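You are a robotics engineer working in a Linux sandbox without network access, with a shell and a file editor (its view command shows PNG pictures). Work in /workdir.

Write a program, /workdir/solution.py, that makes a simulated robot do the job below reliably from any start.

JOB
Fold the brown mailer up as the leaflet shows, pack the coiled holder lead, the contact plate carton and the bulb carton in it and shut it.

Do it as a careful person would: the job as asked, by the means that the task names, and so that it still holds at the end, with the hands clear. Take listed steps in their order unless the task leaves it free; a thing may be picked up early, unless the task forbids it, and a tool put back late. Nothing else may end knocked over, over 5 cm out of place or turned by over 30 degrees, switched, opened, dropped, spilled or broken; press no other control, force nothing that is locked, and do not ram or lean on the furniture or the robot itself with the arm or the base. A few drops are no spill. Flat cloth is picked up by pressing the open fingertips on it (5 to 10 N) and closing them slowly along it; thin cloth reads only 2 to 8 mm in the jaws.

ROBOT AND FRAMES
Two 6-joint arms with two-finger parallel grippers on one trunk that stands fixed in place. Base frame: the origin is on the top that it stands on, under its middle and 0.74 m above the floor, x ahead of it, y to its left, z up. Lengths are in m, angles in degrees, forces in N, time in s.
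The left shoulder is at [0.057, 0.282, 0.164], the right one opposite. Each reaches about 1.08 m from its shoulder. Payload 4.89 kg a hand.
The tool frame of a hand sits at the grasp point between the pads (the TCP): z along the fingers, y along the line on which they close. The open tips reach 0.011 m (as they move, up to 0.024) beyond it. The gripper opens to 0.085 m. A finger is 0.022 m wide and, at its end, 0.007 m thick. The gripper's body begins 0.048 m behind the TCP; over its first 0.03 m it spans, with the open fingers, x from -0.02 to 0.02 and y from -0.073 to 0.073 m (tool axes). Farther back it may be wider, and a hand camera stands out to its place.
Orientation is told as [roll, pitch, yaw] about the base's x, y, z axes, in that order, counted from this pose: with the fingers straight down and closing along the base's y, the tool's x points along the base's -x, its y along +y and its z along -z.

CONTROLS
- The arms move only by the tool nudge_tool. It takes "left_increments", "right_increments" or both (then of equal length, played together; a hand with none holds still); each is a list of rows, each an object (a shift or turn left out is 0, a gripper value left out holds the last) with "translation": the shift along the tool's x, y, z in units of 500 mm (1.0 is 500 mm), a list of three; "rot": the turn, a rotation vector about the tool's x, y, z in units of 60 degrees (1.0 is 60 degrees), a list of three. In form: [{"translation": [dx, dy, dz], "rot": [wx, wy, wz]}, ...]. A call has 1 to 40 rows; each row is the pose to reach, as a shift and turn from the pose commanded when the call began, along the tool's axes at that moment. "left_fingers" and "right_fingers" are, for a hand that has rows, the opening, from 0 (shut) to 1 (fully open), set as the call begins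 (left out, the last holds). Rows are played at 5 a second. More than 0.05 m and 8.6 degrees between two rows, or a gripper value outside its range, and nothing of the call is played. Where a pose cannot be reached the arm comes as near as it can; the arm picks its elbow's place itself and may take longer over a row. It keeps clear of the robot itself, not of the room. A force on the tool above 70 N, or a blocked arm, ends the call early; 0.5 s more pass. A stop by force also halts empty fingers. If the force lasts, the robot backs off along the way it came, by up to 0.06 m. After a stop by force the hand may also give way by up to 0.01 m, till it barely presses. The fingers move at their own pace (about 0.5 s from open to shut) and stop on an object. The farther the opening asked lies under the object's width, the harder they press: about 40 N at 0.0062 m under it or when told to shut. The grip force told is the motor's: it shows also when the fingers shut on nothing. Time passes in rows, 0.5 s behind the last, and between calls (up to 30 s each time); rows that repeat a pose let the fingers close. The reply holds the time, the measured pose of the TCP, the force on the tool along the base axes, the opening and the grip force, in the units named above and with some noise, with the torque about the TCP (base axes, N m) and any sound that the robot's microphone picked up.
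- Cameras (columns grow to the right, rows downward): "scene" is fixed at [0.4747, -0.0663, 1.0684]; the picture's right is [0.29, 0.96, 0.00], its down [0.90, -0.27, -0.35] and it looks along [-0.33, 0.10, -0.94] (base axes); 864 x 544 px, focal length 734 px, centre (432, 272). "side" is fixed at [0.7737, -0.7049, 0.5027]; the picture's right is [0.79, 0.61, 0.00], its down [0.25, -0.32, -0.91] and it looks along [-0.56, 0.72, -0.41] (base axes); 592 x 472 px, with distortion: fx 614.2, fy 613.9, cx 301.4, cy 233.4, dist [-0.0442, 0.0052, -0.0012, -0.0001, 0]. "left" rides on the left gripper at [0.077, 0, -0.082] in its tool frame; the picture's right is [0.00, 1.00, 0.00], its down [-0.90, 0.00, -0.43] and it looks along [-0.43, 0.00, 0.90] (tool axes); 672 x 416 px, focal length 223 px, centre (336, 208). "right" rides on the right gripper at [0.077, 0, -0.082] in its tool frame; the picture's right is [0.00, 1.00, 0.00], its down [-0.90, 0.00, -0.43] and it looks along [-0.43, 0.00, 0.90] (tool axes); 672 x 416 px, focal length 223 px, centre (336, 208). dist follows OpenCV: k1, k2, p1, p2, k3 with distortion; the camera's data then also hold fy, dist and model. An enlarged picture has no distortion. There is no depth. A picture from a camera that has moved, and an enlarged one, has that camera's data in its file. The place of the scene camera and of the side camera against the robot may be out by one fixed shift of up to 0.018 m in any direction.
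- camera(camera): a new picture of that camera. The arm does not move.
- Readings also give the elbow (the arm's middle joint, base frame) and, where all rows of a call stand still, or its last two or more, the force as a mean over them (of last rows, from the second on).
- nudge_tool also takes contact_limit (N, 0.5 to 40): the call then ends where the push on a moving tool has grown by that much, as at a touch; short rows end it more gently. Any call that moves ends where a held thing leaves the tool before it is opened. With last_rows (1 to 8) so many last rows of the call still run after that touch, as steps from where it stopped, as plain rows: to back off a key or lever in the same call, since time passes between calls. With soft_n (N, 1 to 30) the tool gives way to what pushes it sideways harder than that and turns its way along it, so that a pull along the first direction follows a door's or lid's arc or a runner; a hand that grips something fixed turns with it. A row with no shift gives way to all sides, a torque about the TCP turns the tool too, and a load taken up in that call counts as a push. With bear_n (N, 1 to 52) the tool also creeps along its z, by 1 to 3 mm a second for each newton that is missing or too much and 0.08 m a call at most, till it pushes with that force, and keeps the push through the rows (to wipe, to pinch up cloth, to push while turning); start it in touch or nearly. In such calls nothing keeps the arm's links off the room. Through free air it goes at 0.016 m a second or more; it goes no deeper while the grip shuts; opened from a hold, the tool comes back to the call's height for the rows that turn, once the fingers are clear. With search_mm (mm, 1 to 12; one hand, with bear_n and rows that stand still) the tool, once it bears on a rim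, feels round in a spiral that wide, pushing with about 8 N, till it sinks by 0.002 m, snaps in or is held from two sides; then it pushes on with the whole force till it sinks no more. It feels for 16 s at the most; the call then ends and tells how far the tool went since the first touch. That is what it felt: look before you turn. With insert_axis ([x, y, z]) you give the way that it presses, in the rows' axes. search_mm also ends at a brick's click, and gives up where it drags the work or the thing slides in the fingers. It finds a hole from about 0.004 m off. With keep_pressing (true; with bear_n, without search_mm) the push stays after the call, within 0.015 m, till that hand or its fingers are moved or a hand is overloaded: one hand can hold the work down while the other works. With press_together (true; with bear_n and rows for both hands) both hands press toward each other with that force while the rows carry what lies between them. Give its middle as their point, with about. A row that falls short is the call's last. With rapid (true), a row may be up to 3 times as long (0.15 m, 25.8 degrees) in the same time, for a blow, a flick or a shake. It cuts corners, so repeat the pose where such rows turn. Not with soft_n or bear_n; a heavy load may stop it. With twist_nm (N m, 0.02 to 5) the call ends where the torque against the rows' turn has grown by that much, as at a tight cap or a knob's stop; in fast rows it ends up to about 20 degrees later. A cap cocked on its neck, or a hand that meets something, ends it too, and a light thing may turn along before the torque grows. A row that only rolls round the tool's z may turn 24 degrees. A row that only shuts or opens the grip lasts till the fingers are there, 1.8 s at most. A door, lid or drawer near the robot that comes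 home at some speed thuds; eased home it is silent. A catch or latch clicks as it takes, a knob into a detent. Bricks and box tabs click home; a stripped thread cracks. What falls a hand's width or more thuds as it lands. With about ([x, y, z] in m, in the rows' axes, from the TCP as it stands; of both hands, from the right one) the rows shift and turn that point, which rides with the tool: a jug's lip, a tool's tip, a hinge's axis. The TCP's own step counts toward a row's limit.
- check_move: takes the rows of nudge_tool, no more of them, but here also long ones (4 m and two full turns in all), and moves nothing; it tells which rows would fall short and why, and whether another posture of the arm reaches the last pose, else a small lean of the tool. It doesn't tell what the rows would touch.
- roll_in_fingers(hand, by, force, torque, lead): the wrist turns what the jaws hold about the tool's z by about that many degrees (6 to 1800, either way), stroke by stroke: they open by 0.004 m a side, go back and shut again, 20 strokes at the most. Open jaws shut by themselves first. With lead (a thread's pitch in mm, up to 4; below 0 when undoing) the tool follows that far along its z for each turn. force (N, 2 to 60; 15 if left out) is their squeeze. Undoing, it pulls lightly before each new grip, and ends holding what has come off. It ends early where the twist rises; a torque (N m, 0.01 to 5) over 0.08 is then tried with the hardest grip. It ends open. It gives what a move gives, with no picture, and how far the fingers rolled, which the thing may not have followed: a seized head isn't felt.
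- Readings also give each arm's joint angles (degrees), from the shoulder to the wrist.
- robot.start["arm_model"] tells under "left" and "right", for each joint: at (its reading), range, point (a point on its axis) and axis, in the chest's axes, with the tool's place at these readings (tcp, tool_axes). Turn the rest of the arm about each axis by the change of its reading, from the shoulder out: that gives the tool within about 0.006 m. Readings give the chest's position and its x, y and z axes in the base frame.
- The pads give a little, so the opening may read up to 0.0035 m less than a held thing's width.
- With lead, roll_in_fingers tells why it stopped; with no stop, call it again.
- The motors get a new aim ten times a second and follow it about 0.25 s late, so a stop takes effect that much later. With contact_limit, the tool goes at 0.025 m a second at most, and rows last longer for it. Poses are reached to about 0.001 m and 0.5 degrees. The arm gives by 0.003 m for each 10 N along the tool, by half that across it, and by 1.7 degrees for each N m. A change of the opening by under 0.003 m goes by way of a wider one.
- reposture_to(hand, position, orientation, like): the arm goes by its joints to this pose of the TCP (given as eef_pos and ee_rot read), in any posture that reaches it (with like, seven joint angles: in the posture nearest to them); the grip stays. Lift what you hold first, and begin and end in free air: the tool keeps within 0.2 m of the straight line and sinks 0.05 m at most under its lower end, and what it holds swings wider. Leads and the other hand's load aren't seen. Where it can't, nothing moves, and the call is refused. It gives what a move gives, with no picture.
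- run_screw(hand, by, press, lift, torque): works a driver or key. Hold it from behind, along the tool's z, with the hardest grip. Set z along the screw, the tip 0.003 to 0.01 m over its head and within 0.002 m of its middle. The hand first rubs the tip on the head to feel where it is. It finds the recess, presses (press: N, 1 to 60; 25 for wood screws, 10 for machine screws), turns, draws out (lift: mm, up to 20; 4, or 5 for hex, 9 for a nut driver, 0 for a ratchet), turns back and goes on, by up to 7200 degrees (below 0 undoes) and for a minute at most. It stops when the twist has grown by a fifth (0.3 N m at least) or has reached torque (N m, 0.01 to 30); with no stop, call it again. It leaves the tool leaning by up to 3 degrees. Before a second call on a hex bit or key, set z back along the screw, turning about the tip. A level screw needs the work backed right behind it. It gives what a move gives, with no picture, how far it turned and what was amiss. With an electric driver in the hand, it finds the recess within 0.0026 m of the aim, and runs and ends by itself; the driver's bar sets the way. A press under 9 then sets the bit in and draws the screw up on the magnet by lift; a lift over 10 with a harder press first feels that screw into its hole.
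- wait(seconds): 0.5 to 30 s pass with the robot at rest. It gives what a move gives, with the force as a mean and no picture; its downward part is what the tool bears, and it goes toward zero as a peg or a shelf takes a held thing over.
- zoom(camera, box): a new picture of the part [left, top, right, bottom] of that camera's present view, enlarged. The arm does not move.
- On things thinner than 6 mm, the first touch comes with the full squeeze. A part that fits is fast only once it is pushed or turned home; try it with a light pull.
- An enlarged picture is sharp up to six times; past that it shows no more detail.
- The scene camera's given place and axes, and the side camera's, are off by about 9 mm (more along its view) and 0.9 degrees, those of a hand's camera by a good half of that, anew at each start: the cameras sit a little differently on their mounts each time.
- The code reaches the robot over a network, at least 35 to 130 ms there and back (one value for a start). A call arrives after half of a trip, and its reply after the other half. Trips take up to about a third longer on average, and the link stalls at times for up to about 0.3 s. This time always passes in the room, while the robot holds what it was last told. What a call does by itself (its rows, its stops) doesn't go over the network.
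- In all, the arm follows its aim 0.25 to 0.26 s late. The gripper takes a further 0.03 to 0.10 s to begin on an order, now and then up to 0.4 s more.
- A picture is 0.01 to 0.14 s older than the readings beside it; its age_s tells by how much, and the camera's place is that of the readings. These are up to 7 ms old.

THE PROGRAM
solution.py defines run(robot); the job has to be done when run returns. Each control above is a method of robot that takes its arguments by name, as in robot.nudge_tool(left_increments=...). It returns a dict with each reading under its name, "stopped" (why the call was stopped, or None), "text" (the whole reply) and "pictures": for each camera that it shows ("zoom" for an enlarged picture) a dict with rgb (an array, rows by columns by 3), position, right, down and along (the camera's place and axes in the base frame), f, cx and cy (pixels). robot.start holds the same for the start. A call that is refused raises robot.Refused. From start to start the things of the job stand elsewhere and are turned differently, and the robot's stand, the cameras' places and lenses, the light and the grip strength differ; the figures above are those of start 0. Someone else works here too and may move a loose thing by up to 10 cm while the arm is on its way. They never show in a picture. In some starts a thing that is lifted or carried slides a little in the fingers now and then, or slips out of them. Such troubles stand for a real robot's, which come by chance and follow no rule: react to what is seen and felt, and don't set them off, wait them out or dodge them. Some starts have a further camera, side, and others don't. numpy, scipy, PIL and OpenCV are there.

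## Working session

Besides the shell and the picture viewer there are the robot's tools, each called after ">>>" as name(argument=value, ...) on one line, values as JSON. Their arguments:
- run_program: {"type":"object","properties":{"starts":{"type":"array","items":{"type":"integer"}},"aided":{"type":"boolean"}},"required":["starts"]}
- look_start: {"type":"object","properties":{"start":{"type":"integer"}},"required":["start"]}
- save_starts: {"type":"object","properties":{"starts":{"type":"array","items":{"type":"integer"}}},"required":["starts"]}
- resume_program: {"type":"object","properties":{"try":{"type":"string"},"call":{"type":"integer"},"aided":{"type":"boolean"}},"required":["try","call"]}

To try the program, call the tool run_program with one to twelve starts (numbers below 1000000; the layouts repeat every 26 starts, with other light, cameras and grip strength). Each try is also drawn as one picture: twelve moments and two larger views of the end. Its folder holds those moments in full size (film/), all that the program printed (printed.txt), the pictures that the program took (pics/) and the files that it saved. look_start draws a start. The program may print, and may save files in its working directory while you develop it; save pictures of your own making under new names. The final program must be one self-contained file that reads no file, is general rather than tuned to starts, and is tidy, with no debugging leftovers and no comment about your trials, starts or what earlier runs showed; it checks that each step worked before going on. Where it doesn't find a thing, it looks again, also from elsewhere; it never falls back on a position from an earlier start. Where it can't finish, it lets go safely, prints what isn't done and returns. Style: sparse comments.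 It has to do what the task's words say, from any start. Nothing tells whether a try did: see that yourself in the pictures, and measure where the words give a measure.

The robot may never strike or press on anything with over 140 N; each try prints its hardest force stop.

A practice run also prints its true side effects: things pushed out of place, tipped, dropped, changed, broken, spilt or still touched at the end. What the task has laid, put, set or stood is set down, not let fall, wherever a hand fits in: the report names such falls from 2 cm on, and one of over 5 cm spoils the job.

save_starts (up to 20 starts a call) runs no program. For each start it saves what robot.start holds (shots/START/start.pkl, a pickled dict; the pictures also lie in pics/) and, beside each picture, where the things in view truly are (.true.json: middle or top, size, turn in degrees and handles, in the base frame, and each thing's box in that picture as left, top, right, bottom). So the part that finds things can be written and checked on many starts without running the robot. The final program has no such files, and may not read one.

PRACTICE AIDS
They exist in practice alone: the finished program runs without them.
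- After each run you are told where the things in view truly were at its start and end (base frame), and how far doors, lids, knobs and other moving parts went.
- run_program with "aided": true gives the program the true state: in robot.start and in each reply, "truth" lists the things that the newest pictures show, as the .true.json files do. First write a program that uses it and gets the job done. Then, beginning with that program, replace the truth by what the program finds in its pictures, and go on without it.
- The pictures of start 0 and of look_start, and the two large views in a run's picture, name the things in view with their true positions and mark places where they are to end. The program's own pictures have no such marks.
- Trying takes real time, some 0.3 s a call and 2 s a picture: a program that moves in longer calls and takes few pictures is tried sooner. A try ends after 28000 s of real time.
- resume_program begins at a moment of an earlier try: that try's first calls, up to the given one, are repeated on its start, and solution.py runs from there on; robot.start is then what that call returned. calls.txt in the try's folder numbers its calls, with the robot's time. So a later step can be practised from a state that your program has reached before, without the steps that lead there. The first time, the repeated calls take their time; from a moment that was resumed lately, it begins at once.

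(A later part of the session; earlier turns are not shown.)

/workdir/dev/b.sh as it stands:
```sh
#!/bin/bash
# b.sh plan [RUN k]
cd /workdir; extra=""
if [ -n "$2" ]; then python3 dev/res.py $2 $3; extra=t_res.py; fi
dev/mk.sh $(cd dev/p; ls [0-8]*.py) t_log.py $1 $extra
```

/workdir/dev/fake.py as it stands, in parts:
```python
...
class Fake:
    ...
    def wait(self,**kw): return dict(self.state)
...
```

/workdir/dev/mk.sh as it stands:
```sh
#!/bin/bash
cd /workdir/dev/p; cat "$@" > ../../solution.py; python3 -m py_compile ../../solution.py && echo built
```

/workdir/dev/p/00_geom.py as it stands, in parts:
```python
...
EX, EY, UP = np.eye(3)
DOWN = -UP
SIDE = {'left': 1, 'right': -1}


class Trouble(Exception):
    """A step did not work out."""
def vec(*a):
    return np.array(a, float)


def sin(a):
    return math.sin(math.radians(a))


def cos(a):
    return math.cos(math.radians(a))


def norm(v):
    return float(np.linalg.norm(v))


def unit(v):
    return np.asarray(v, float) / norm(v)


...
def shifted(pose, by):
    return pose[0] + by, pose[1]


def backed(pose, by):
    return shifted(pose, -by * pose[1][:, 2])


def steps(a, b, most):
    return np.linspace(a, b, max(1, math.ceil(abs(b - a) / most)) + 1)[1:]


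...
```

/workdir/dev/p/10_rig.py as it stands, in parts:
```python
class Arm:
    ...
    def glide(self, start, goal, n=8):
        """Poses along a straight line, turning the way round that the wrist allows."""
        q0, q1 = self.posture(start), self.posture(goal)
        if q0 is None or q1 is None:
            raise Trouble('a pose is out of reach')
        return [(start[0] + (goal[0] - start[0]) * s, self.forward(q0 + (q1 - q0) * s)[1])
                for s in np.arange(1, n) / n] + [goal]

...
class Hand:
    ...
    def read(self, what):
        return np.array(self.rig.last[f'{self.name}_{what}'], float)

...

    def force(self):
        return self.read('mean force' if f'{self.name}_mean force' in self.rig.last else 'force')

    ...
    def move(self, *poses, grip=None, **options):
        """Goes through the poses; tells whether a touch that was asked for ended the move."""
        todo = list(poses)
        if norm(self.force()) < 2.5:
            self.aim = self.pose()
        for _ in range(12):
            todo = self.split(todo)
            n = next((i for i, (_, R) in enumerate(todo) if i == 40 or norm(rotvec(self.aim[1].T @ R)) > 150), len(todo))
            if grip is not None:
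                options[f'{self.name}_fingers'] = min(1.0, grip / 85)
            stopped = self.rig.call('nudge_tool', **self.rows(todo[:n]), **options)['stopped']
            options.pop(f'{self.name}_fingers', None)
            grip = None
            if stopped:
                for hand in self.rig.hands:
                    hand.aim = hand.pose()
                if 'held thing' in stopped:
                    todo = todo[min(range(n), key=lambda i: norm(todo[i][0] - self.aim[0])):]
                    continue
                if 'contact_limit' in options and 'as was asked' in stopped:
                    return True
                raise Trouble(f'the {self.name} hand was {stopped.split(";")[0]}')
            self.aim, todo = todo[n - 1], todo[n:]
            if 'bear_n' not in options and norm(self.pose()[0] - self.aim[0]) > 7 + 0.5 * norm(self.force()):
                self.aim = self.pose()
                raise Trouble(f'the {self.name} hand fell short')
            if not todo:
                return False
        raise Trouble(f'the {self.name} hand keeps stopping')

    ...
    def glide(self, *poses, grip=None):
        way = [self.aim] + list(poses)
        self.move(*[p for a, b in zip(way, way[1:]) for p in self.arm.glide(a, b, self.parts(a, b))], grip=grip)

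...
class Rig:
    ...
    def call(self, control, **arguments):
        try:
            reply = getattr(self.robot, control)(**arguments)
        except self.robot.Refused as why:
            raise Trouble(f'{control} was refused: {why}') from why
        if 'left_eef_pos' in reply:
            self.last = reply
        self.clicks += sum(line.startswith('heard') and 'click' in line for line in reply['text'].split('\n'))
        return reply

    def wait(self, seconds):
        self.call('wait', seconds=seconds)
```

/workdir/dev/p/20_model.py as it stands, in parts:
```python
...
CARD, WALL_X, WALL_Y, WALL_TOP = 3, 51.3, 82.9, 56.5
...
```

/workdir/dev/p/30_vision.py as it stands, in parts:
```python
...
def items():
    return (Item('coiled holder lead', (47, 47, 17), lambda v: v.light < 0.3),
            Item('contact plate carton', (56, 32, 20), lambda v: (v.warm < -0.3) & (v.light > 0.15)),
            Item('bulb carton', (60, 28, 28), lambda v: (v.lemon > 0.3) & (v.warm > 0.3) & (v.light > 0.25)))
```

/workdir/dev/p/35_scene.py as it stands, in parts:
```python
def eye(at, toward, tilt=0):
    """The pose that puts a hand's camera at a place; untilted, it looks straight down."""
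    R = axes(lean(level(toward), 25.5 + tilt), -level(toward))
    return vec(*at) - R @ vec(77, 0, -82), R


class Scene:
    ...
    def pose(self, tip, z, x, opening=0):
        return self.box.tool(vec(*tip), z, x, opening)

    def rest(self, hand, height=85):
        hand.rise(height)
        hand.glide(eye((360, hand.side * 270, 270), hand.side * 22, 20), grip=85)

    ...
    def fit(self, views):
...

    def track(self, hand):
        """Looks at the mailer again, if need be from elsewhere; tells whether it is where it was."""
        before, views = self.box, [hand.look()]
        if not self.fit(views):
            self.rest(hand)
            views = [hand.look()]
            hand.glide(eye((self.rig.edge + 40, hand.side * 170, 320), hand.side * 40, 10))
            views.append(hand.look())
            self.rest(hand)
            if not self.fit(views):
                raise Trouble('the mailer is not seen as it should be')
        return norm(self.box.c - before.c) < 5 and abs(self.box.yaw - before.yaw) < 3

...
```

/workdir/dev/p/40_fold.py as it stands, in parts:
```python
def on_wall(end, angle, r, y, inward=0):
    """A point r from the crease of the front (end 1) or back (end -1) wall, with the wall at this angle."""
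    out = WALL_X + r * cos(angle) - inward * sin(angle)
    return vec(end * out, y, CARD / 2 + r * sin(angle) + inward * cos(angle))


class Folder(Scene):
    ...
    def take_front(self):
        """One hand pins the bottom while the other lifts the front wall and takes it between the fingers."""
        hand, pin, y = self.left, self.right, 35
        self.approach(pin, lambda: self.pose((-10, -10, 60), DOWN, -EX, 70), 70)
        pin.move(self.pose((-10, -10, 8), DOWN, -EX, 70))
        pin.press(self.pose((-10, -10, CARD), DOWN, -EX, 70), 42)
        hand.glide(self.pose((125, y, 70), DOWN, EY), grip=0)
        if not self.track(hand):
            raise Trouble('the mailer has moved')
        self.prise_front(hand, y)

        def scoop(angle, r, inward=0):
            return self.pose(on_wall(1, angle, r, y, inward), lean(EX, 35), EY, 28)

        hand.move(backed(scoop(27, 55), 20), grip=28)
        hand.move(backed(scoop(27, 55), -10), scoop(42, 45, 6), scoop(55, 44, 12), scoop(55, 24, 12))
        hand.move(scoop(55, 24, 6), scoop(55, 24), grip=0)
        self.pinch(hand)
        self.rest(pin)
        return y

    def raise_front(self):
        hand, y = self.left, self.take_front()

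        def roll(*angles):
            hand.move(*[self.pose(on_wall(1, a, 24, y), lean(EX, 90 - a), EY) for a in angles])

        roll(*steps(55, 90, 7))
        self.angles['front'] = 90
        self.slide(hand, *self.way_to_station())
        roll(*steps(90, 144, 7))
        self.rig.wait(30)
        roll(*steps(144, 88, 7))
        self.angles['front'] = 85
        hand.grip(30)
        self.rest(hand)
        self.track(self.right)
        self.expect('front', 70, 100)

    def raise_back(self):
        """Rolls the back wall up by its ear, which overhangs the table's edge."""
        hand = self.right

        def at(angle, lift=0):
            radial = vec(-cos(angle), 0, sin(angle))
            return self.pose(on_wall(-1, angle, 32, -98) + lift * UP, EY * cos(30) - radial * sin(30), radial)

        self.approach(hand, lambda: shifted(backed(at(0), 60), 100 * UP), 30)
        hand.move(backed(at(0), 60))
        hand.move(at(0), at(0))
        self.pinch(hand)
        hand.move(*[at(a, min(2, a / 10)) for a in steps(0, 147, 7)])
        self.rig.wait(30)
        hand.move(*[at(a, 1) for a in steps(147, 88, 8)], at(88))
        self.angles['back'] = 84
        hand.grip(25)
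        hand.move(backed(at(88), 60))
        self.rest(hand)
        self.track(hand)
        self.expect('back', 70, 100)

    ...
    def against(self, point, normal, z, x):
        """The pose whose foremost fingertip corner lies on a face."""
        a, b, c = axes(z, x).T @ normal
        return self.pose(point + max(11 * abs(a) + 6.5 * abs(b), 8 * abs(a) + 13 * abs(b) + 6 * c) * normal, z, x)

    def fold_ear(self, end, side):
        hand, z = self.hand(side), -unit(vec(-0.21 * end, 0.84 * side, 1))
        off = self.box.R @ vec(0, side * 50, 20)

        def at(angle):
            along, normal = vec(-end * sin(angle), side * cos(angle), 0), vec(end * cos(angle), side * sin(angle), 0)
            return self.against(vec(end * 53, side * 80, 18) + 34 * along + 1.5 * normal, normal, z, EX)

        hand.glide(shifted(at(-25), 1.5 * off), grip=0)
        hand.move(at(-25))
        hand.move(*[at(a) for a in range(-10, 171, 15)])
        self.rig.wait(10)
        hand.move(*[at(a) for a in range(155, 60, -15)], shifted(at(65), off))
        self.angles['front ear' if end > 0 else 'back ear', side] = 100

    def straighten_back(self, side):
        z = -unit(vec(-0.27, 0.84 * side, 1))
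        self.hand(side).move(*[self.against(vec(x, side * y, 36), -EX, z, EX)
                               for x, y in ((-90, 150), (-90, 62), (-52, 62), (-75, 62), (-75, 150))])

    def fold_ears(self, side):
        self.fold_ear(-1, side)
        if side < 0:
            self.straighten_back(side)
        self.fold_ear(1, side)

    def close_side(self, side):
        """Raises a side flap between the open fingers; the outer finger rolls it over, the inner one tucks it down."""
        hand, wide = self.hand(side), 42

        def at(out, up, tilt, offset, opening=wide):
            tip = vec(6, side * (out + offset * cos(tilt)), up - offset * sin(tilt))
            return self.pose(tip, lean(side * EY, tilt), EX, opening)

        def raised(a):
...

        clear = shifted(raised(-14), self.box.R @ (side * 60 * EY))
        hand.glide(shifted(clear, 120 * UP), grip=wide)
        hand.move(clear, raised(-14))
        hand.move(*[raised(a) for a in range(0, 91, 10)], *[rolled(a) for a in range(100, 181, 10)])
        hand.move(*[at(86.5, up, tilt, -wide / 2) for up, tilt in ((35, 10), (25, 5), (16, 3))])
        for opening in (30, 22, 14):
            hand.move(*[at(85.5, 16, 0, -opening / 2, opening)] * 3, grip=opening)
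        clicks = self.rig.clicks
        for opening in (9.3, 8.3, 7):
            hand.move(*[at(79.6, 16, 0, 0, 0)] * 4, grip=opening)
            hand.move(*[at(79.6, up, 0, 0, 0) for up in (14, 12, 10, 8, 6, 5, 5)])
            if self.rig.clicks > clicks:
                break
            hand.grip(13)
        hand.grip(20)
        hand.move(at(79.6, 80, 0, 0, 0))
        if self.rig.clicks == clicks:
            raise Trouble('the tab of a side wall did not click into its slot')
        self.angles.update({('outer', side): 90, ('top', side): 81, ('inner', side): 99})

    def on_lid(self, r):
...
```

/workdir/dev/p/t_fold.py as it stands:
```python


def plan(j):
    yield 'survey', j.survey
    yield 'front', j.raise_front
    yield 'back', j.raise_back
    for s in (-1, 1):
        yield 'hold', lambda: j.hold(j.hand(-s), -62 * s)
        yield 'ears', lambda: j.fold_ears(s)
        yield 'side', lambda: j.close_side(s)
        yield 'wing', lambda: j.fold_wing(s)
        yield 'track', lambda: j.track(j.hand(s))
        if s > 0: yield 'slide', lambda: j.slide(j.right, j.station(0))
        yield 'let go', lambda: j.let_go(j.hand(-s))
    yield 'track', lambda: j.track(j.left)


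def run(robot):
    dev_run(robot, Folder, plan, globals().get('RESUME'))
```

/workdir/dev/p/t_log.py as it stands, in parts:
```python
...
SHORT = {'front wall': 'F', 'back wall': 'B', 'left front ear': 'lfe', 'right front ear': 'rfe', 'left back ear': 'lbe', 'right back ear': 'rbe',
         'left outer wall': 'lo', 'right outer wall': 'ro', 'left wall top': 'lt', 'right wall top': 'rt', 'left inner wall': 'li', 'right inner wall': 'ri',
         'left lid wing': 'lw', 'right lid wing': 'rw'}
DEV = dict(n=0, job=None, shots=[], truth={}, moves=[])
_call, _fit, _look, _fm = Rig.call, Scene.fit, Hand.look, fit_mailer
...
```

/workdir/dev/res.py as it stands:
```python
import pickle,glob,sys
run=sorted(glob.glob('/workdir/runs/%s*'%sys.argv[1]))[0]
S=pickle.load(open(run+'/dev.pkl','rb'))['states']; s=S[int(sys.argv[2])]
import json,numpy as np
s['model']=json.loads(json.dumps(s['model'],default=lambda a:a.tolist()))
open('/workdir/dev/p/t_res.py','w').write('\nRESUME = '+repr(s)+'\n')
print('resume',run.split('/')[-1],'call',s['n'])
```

```bash
cd /workdir; python3 - <<'E'
p='/workdir/dev/p/35_scene.py'; s=open(p).read()
a=s.index("    def track(self, hand):"); b=s.index("        return norm(self.box.c - before.c)")
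s=s[:a]+'''    def track(self, idle):
        """Looks at the mailer again, if need be from elsewhere with the idle hand; tells whether it is where it was."""
        before, views = self.box, [hand.look() for hand in self.hands]
        if not self.fit(views):
            idle.glide(eye((self.rig.edge + 40, idle.side * 130, 400), idle.side * 30, 5))
            views.append(idle.look())
            self.rest(idle)
            if not self.fit(views):
                raise Trouble('the mailer is not seen as it should be')
'''+s[b:]
open(p,'w').write(s)
p='/workdir/dev/p/40_fold.py'; s=open(p).read()
s=s.replace("""        hand.glide(self.pose((125, y, 70), DOWN, EY), grip=0)
        if not self.track(hand):
            raise Trouble('the mailer has moved')
""","""        if not self.track(hand):
            raise Trouble('the mailer has moved')
        hand.glide(self.pose((125, y, 60), DOWN, EY), grip=0)
""")
s=s.replace("""        self.rig.wait(30)
        hand.move(*[at(a, 1)""","""        self.rig.wait(90)
        hand.move(*[at(a, 1)""")
a=s.index("    def fold_ear(self"); b=s.index("    def close_side")
s=s[:a]+'''    def fold_ear(self, end, side):
        """A shut finger sweeps an ear inward till it lies against its wall."""
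        hand, off = self.hand(side), self.box.R @ vec(0, side * 50, 20)
        crease = on_wall(end, self.angles['front' if end > 0 else 'back'], 16.5, side * 80, -CARD / 2)

        def at(angle):
            along, normal = vec(-end * sin(angle), side * cos(angle), 0), vec(end * cos(angle), side * sin(angle), 0)
            z = -unit(vec(-end * np.interp(angle, [60, 150], [0.15, 0.4]), 1.1 * side, 1))
            return self.against(crease + 34 * along + 1.5 * normal, normal, z, EX)

        hand.glide(shifted(at(-25), 1.5 * off), grip=0)
        hand.move(at(-25))
        hand.move(*[at(a) for a in range(-10, 171, 15)])
        self.rig.wait(10)
        hand.move(*[at(a) for a in range(155, 60, -15)], shifted(at(65), off))
        self.angles['front ear' if end > 0 else 'back ear', side] = 100

    def straighten_back(self, side):
        z = -unit(vec(-0.27, 1.1 * side, 1))
        self.hand(side).move(*[self.against(vec(x, side * y, 36), -EX, z, EX)
                               for x, y in ((0, 170), (-90, 170), (-90, 62), (-49, 62), (-49, 62), (-75, 62), (-75, 170))])

    def fold_ears(self, side):
        self.fold_ear(1, side)
        self.fold_ear(-1, side)
        if side < 0:
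            self.straighten_back(side)

'''+s[b:]
open(p,'w').write(s)
p='/workdir/dev/p/10_rig.py'; s=open(p).read()
s=s.replace("""        self.call('wait', seconds=seconds)
""","""        for _ in range(math.ceil(seconds / 30)):
            self.call('wait', seconds=min(seconds, 30))
""")
open(p,'w').write(s)
p='/workdir/dev/p/t_log.py'; s=open(p).read()
s=s.replace("""    return r


def look""","""        if any(f in globals().get('PROBE', ()) for f in fr[-2:]):
            T = {}
            for c in globals().get('PROBE_CAMS', ('side',)):
                T.update({t['name']: t for t in _call(self, 'camera', camera=c).get('truth', [])}); DEV['n'] += 1
            m = T.get('brown mailer', {})
            DEV['moves'][-1] += f" | {m.get('centre', '')} " + ' '.join(f"{SHORT.get(k[13:], k[13:])}={t['now']:.0f}" for k, t in sorted(T.items()) if 'now' in t and abs(t['now']) > 1.5)
    return r


def look""")
open(p,'w').write(s)
E
sed -i '1i\\nPROBE = ("raise_back", "hold", "fold_ear", "straighten_back", "close_side")' dev/p/t_fold.py; ls runs/044_start18/pics | head -9; python3 dev/fake.py;  dev/b.sh t_fold.py 044 2
```

```text
000_left.json
000_left.png
000_right.json
000_right.png
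000_scene.json
000_scene.png
000_side.json
000_side.png
004_left.json
3 285 {('left wrist', 'survey/rest'): 277, ('wrist1', 'survey/rest'): 507, ('right wrist', 'fold_wing'): 283, ('wrist1', 'fold_wing'): 507, ('left wrist', 'fold_wing'): 284}
5 365 {('wrist1', 'fold_wing'): 509}
16 300 {('wrist1', 'fold_wing'): 508}
7 285 {('wrist1', 'survey/rest'): 494, ('right wrist', 'fold_wing'): 283, ('wrist1', 'fold_wing'): 507, ('left wrist', 'fold_wing'): 284}
10 320 {('wrist1', 'fold_wing'): 508}
resume 044_start18 call 58
built
```

>>> resume_program(try="044_start18", call=58, aided=true)

```text
start 18: the program ran to its end; ended at 323 s after 105 calls; force stops 0; side effects: kit box front is still touched; picture: runs/046_start18/film.png
truly, at the start (base frame, m): brown mailer middle [0.15, 0.033, 0.002], turned 121.0 degrees; coiled holder lead middle [0.054, -0.284, 0.009], turned -71.0 degrees; brown mailer inside top [0.147, 0.031, 0.003], turned 121.0 degrees; contact plate carton middle [0.028, 0.292, 0.01], turned -122.0 degrees; bulb carton middle [0.224, 0.384, 0.014], turned -107.0 degrees; brown mailer left front ear middle [0.269, -0.016, 0.002], turned to -0.0 degrees (shut 90.0, open 0.0); brown mailer front wall middle [0.218, 0.073, 0.002], turned to 0.0 degrees (shut 90.0, open 0.0); brown mailer left outer wall middle [0.206, -0.063, 0.002], turned to -0.0 degrees (shut 90.0, open 0.0); brown mailer left wall top middle [0.222, -0.089, 0.002], turned to -0.0 degrees (shut 90.0, open 0.0); brown mailer left inner wall middle [0.237, -0.115, 0.002], turned to -0.0 degrees (shut 90.0, open 0.0); brown mailer right front ear middle [0.165, 0.16, 0.002], turned to -0.0 degrees (shut 90.0, open 0.0); brown mailer left back ear middle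 [0.135, -0.095, 0.002], turned to 0.0 degrees (shut 90.0, open 0.0); brown mailer right outer wall middle [0.094, 0.128, 0.002], turned to -0.0 degrees (shut 90.0, open 0.0)
truly, at the end (base frame, m): brown mailer middle [0.22, 0.009, 0.002], turned 152.0 degrees; coiled holder lead middle [0.054, -0.284, 0.009], turned -71.0 degrees; brown mailer inside top [0.218, 0.005, 0.004], turned 152.0 degrees; contact plate carton middle [0.028, 0.292, 0.01], turned -122.0 degrees; bulb carton middle [0.224, 0.384, 0.014], turned -107.0 degrees; brown mailer left inner wall middle [0.301, -0.034, 0.062], turned to 65.9 degrees (shut 90.0, open 0.0); brown mailer front wall middle [0.244, 0.054, 0.029], turned to 89.6 degrees (shut 90.0, open 0.0); brown mailer right front ear middle [0.154, 0.103, 0.027], turned to -0.9 degrees (shut 90.0, open 0.0); brown mailer left wall top middle [0.323, -0.046, 0.05], turned to 42.6 degrees (shut 90.0, open 0.0); brown mailer left lid wing middle [0.268, -0.094, 0.107], turned to 1.1 degrees (shut 90.0, open 0.0); brown mailer left front ear middle [0.304, -0.003, 0.029], turned to 89.3 degrees (shut 90.0, open 0.0); brown mailer left outer wall middle [0.309, -0.039, 0.025], turned to 51.4 degrees (shut 90.0, open 0.0); brown mailer left back ear middle [0.275, -0.059, 0.032], turned to 88.4 degrees (shut 90.0, open 0.0); brown mailer right outer wall middle [0.122, 0.061, 0.002], turned to 1.0 degrees (shut 90.0, open 0.0); brown mailer lid middle [0.187, -0.051, 0.106], turned to -0.1 degrees (shut 90.0, open 0.0); brown mailer back wall middle [0.194, -0.04, 0.03], turned to 80.9 degrees (shut 90.0, open 0.0)
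truly, parts that move: brown mailer left front ear turns from 90 (shut) to 0 (open) degrees: -0 at the start, -1.1 to 170.8 on the way, 89.3 at the end; brown mailer front wall turns from 90 (shut) to 0 (open) degrees: 0 at the start, 0 to 91.4 on the way, 89.6 at the end; brown mailer left outer wall turns from 90 (shut) to 0 (open) degrees: -0 at the start, -2.4 to 91 on the way, 51.4 at the end; brown mailer left wall top turns from 90 (shut) to 0 (open) degrees: -0 at the start, -3.8 to 77.6 on the way, 42.6 at the end; brown mailer left inner wall turns from 90 (shut) to 0 (open) degrees: -0 at the start, -3 to 111.4 on the way, 65.9 at the end; brown mailer right front ear turns from 90 (shut) to 0 (open) degrees: -0 at the start, -1 to -0 on the way, -0.9 at the end; brown mailer left back ear turns from 90 (shut) to 0 (open) degrees: 0 at the start, -9.9 to 165.5 on the way, 88.4 at the end; brown mailer right outer wall turns from 90 (shut) to 0 (open) degrees: -0 at the start, -0 to 1 on the way, 1 at the end
== 2 back at call 58
   [62] fit r2 [218.8  -3.2  95. ] d [ 2.7 -2.2 -0. ] agree 0.72 [0.7 0.3 0.2] front=83
        true [0.217, -0.001, 0.002] -265.0 F=86
   [87] fit r2 [216.5   1.1  92.7] d [-2.4  4.3 -2.3] agree 0.68 [0.4 0.3 0.2] front=86 back=82
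        true [0.217, 0.002, 0.002] -268.0 B=83 F=85
== 3 hold at call 87
   [91] fit r2 [217.2   1.7  92.1] d [ 0.7  0.6 -0.6] agree 0.85 [0.2 0.2 0.1] front=86 back=82
        true [0.217, 0.002, 0.002] -268.0 F=85 B=83
   [101] fit r2 [220.    8.3  61.8] d [ 0.5 -1.7 -0.2] agree 0.90 [0.2 0.2 0.1] front=90 back=80
        true [0.22, 0.009, 0.002] 62.0 F=90 B=80
== 4 ears at call 101
== 5 side at call 123
   [138] STOP stopped in row 4 (right hand): the held thing left the tool; the commanded pose is now the
Traceback (most recent call last):
  File "solution.py", line 956, in dev_run
    step()
    ~~~~^^
  File "solution.py", line 975, in <lambda>
    yield 'side', lambda: j.close_side(s)
                          ~~~~~~~~~~~~^^^
  File "solution.py", line 840, in close_side
    raise Trouble('the tab of a side wall did not click into its slot')
<run_path>.Trouble: the tab of a side wall did not click into its slot
```

```bash
cd /workdir; cat runs/046_start18/moves.txt | sed 's/<lambda>\///; s/dev_run\///; s/  */ /g' | cut -c1-210
```

```text
59 raise_back/approach r [-114.6 -150.1 101.7] F[ 0.6 -0.1 0. ] o29.6 | [0.217, -0.001, 0.002] F=86
63 raise_back r [-113.7 -151.5 -0.6] F[-0.1 -0.4 0.4] o29.6 | [0.217, -0.001, 0.002] F=86
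65 raise_back r [-85.3 -98.1 2.5] F[ 0.2 -0. 0.2] o29.6 | [0.217, -0.001, 0.002] F=86
67 raise_back/pinch r [-82.6 -97.8 1.7] F[-0.1 0.2 -0.1] o2.8 | [0.217, 0.0, 0.002] F=86
69 raise_back r [ -25.5 -100.4 25.3] F[-5.6 -2. 14.5] o6.3 | [0.219, -0.004, 0.004] B=137 F=85 lbe=-2 li=-3 lo=-2 lt=-3
71 raise_back r [ -23.7 -100.7 24.1] F[-2.6 -3.5 11.3] o4.8 | [0.217, -0.002, 0.011] B=141 F=85 lbe=-9 li=-3 lo=2 lt=-4
73 raise_back r [ -23.5 -100.3 23.9] F[-0.7 -3. 9.5] o4.8 | [0.216, -0.002, 0.012] B=141 F=85 lbe=-9 li=-3 lo=3 lt=-3
75 raise_back r [ -23.4 -100.3 23.9] F[-0.3 -2.3 9. ] o4.8 | [0.216, -0.002, 0.013] B=141 F=85 lbe=-10 li=-2 lo=3 lt=-2
77 raise_back r [-51.6 -98.1 34.3] F[0.7 0.1 0.7] o2.7 | [0.217, 0.002, 0.007] B=88 F=85 lbe=3
79 raise_back r [-51.5 -99. 33.3] F[-0.5 -0.1 -0.4] o24.9 | [0.217, 0.002, 0.002] B=83 F=85
81 raise_back r [ -55.3 -149.7 65.9] F[-0.2 -0.4 -0.3] o24.9 | [0.217, 0.002, 0.002] B=83 F=85
83 rest/rise r [ -55.9 -150.2 84.3] F[-0.3 -0.4 -0.7] o24.9
84 raise_back/rest r [-272.4 -108.3 149.2] F[-0.1 -0.2 0.6] o85.2 | [0.217, 0.002, 0.002] B=83 F=85
88 hold/approach l [53.3 47.2 88.5] F[-0.6 0.2 1.1] o44.5 | [0.217, 0.002, 0.002] B=83 F=85
92 hold l [52.5 44.7 29.9] F[-0.8 0.3 -0.1] o43.9 | [0.217, 0.002, 0.002] B=83 F=85
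94 hold l [50.4 45. 24.7] F[-0.1 1. 3.1] o2.8 | [0.217, 0.001, 0.002] B=82 F=90
96 hold/pinch l [50.3 45. 24.7] F[0.4 0.2 2.5] o2.8 | [0.217, 0.001, 0.002] B=82 F=90
98 hold/slide l [74.4 9.8 24.4] F[0.4 0.1 5.9] o2.8 | [0.22, 0.009, 0.002] B=80 F=90
102 fold_ears/fold_ear l [52.4 45.5 24.4] F[ 0.3 -0.4 6. ] o2.8 r [ 81.9 -177.8 48.5] F[-0.5 -1. 0.3] o0.0 | [0.22, 0.009, 0.002] B=80 F=90
104 fold_ears/fold_ear l [52.3 45.5 24.4] F[-0.1 -0.6 4.4] o2.8 r [ 79.2 -105.3 18.2] F[-0.1 0.2 -0.3] o0.0 | [0.22, 0.009, 0.002] B=80 F=90
106 fold_ears/fold_ear l [52.2 45.8 24.4] F[0.5 2.5 9.3] o2.8 r [ 35.3 -49.2 16.2] F[-0.8 -0.1 0.5] o0.0 | [0.219, 0.009, 0.002] B=79 F=90 lfe=171
108 fold_ears/fold_ear l [52.5 45.6 24.4] F[0.8 0.9 6.9] o2.8 | [0.22, 0.01, 0.002] B=79 F=90 lfe=169
110 fold_ears/fold_ear l [52.4 45.5 24.4] F[0.8 1.3 6.2] o2.8 r [ 25.1 -154. 39.6] F[0.6 0.2 0.4] o0.0 | [0.22, 0.009, 0.002] B=79 F=90 lfe=101
112 fold_ears/fold_ear l [52.4 45.5 24.4] F[-0.2 0.7 4.9] o2.8 r [ -83.4 -180.2 45.9] F[ 0. 0.1 -0.6] o0.0 | [0.22, 0.009, 0.002] B=79 F=90 lfe=101
114 fold_ears/fold_ear l [52.4 45.5 24.4] F[1.2 0.7 4.2] o2.8 r [ -81.5 -103.6 18.2] F[-0.2 -0. -0.1] o0.0 | [0.22, 0.009, 0.002] B=79 F=90 lfe=101
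116 fold_ears/fold_ear l [52.1 45.5 24.3] F[ 1.3 3.7 14.1] o3.2 r [-37.3 -49.6 17.2] F[ 1.8 -0.5 1.5] o0.0 | [0.219, 0.009, 0.002] B=72 F=90 lbe=166 lfe=101
118 fold_ears/fold_ear l [51.8 45.4 24.4] F[-0.5 0.6 4.4] o3.2 | [0.219, 0.009, 0.002] B=71 F=90 lbe=165 lfe=101
120 fold_ears/fold_ear l [52. 45.3 24.3] F[0.4 1.6 7.5] o2.9 r [ -31. -152.8 37.2] F[-0.4 -0.5 0.9] o0.0 | [0.22, 0.009, 0.002] B=71 F=90 lbe=99 lfe=101
122 fold_ears/straighten_back l [51.9 45.3 24.3] F[0.3 0.4 3.7] o2.9 r [ -85.2 -171. 38. ] F[ 0.2 0.5 -0.6] o0.0 | [0.22, 0.009, 0.002] B=82 F=90 lbe=99 lfe=101
124 close_side r [ 5.8 -232.4 68.5] F[ 0.6 -0.3 0.1] o42.1 | [0.22, 0.009, 0.002] B=81 F=90 lfe=101
126 close_side r [ 6.5 -170. -49.3] F[-0.3 -0.1 0.4] o42.1 | [0.22, 0.009, 0.002] B=81 F=90 lfe=101
128 close_side r [ 6. -72. 53.4] F[-0.1 -2. 1.6] o42.1 | [0.219, 0.009, 0.002] B=80 F=90 lbe=99 lfe=105 li=11 lo=91 lt=75
130 close_side r [ 6.2 -65.5 18.7] F[-0.4 1.2 2.2] o42.5 | [0.22, 0.009, 0.002] B=81 F=90 lbe=94 lfe=100 li=63 lo=90 lt=78
132 close_side l [51.9 44.9 24.3] F[-0.2 -0.1 3.9] o2.8 r [ 5.9 -71.3 17.4] F[0.3 0.7 0.4] o30.5 | [0.22, 0.009, 0.002] B=81 F=90 lbe=89 lfe=93 li=76 lo=88 lt=78
134 close_side l [51.9 45.2 24.4] F[0. 0.2 3.7] o2.8 r [ 5.9 -73.9 15.3] F[0.2 0.3 1.4] o22.3 | [0.22, 0.009, 0.002] B=81 F=90 lbe=89 lfe=91 li=86 lo=89 lt=77
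136 close_side l [52. 44.8 24.3] F[ 0. -1.4 3.5] o2.8 r [ 6.1 -78.7 15.7] F[-0.5 1.3 -0.1] o13.0 | [0.22, 0.009, 0.002] B=81 F=90 lbe=90 lfe=89 li=105 lo=90 lt=71
138 close_side l [52. 45.5 24.3] F[0.3 0.2 3.5] o2.8 r [ 6.3 -79.2 16.3] F[-0.9 -0.1 -1.2] o10.0 | [0.22, 0.009, 0.002] B=81 F=91 lbe=90 lfe=90 li=110 lo=90 lt=70
140 close_side r [ 6.1 -79.3 16.3] F[ 0. -0.1 -0.1] o10.0 | [0.22, 0.009, 0.002] B=81 F=91 lbe=90 lfe=90 li=110 lo=90 lt=70
142 close_side r [ 5.2 -80.2 5.1] F[-0.3 1. -0.1] o9.8 | [0.22, 0.009, 0.002] B=82 F=90 lbe=90 lfe=90 li=110 lo=90 lt=70
144 close_side r [ 5.9 -80.1 4.6] F[-1. 0.5 0.3] o13.0 | [0.22, 0.009, 0.001] B=82 F=90 lbe=90 lfe=90 li=108 lo=90 lt=70
146 close_side l [51.7 44.9 27. ] F[1.5 2.8 7.3] o2.8 r [ 5.3 -80.4 13. ] F[-1.2 -2.8 -7.1] o9.9 | [0.221, 0.008, 0.008] B=82 F=91 lbe=90 lfe=90 li=111 lo=90 lt=68
148 close_side l [52.3 46. 24.4] F[1. 2.7 1.6] o2.8 r [ 6.1 -78.7 6.1] F[-2.3 -2.1 0.1] o9.2 | [0.219, 0.01, 0.003] B=82 F=91 lbe=90 lfe=90 li=111 lo=90 lt=69
150 close_side r [ 6.4 -78.8 5.5] F[-0.3 0.4 0.9] o13.2 | [0.22, 0.009, 0.002] B=81 F=90 lbe=90 lfe=90 li=108 lo=90 lt=69
152 close_side l [51.6 44.6 27.2] F[-0. 2.6 8.2] o2.8 r [ 4.8 -80.5 12.8] F[-0.3 -2.8 -8.3] o9.6 | [0.221, 0.008, 0.007] B=81 F=90 lbe=90 lfe=90 li=111 lo=90 lt=69
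154 close_side r [ 6.2 -79.9 5.9] F[-0.3 1.4 0.6] o9.3 | [0.22, 0.009, 0.002] B=81 F=90 lbe=90 lfe=90 li=111 lo=90 lt=69
156 close_side r [ 5.8 -79.2 5.1] F[-0.2 0.6 1.8] o13.7 | [0.22, 0.009, 0.002] B=82 F=90 lbe=90 lfe=90 li=108 lo=90 lt=69
158 close_side r [ 5.8 -79.1 5.8] F[-0.2 0.7 1. ] o20.0 | [0.22, 0.009, 0.002] B=81 F=90 lbe=89 lfe=89 li=105 lo=90 lt=69
160 close_side r [ 6. -80.8 79.2] F[ 0.8 -0.7 -0.7] o19.8 | [0.22, 0.009, 0.002] B=81 F=90 lbe=88 lfe=89 li=66 lo=51 lt=43
```

```bash
cd /workdir; python3 - <<'E'
p='/workdir/dev/p/10_rig.py'; s=open(p).read()
s=s.replace("""            options.pop(f'{self.name}_fingers', None)
            grip = None
            if stopped:""","""            if stopped:""")
s=s.replace("""            self.aim, todo = todo[n - 1], todo[n:]
""","""            self.aim, todo, grip = todo[n - 1], todo[n:], None
            options.pop(f'{self.name}_fingers', None)
""")
open(p,'w').write(s)
p='/workdir/dev/p/35_scene.py'; s=open(p).read()
s=s.replace("[hand.look() for hand in self.hands]\n        if not self.fit","[hand.look() for hand in self.hands if hand.eye_height() > 120]\n        if not self.fit")
open(p,'w').write(s)
p='/workdir/dev/p/10_rig.py'; s=open(p).read()
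s=s.replace("""    def force(self):""","""    def eye_height(self):
        p, R = self.pose()
        return (p + R @ EYE)[2]

    def force(self):""")
open(p,'w').write(s)
p='/workdir/dev/p/00_geom.py'; s=open(p).read()
s=s.replace("SIDE = {'left': 1, 'right': -1}\n","SIDE = {'left': 1, 'right': -1}\nEYE = np.array([77.0, 0, -82])\n")
open(p,'w').write(s)
p='/workdir/dev/p/35_scene.py'; s=open(p).read()
s=s.replace("R @ vec(77, 0, -82)","R @ EYE")
open(p,'w').write(s)
p='/workdir/dev/p/40_fold.py'; s=open(p).read()
s=s.replace("on_wall(-1, angle, 32, -98) + lift * UP, EY * cos(30) - radial * sin(30), radial)","on_wall(-1, angle, 33, -101) + lift * UP, EY - radial, radial)")
s=s.replace("steps(0, 147, 7)","steps(0, 151, 7)").replace("steps(147, 88, 8)], at(88))","steps(151, 90, 8)], at(90))").replace("backed(at(88), 60)","backed(at(90), 60)")
s=s.replace("self.rig.wait(90)","self.rig.wait(30)").replace("self.angles['back'] = 84","self.angles['back'] = 86")
s=s.replace("""        if side < 0:
            self.straighten_back(side)
""","""        self.straighten_back(side)
""")
a=s.index("        clicks = self.rig.clicks"); b=s.index("        self.angles.update({('outer'")
s=s[:a]+'''        clicks = self.rig.clicks
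        for squeeze in (8.8, 8, 7, 6, 5):
            hand.move(*[at(79.6, 19, 0, 0, 0)] * 2)
            hand.grip(squeeze)
            hand.move(*[at(79.6, up, 0, 0, 0) for up in (16, 13, 10, 8, 6, 4, 4)])
            hand.grip(14)
            if self.rig.clicks > clicks:
                break
        hand.grip(20)
        hand.move(at(79.6, 80, 0, 0, 0))
        if self.rig.clicks == clicks:
            raise Trouble('the tab of a side wall did not click into its slot')
'''+s[b:]
open(p,'w').write(s)
E
sed -i 's/^PROBE = .*/PROBE = ("raise_back", "straighten_back", "close_side", "fold_wing")/' dev/p/t_fold.py; python3 dev/fake.py;  dev/b.sh t_fold.py 044 2
```

```text
3 285 {('left wrist', 'survey/rest'): 277, ('wrist1', 'survey/rest'): 507, ('wrist1', 'fold_wing'): 504}
5 365 {('wrist1', 'fold_wing'): 507}
16 300 {('wrist1', 'fold_wing'): 505}
7 285 {('wrist1', 'survey/rest'): 494, ('wrist1', 'fold_wing'): 504}
10 320 {('wrist1', 'fold_wing'): 506}
resume 044_start18 call 58
built
```

```bash
cd /workdir && ls dev dev/p && wc -l dev/p/* && cat dev/b.sh
```

```text
dev:
b.sh
e1.py
e2.py
edges.py
fake.py
geo.py
lib.py
mk.sh
model.py
mont.py
off.py
ortho.py
p
res.py
s0.py
s2.py
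s3.py
show.py
steps.py
x.py

dev/p:
00_geom.py
10_rig.py
20_model.py
30_vision.py
35_scene.py
40_fold.py
t_fold.py
t_log.py
t_res.py
t_survey.py
  114 dev/p/00_geom.py
  197 dev/p/10_rig.py
   62 dev/p/20_model.py
  191 dev/p/30_vision.py
   81 dev/p/35_scene.py
  230 dev/p/40_fold.py
   21 dev/p/t_fold.py
   92 dev/p/t_log.py
    2 dev/p/t_res.py
   27 dev/p/t_survey.py
 1017 total
#!/bin/bash
# b.sh plan [RUN k]
cd /workdir; extra=""
if [ -n "$2" ]; then python3 dev/res.py $2 $3; extra=t_res.py; fi
dev/mk.sh $(cd dev/p; ls [0-8]*.py) t_log.py $1 $extra
```

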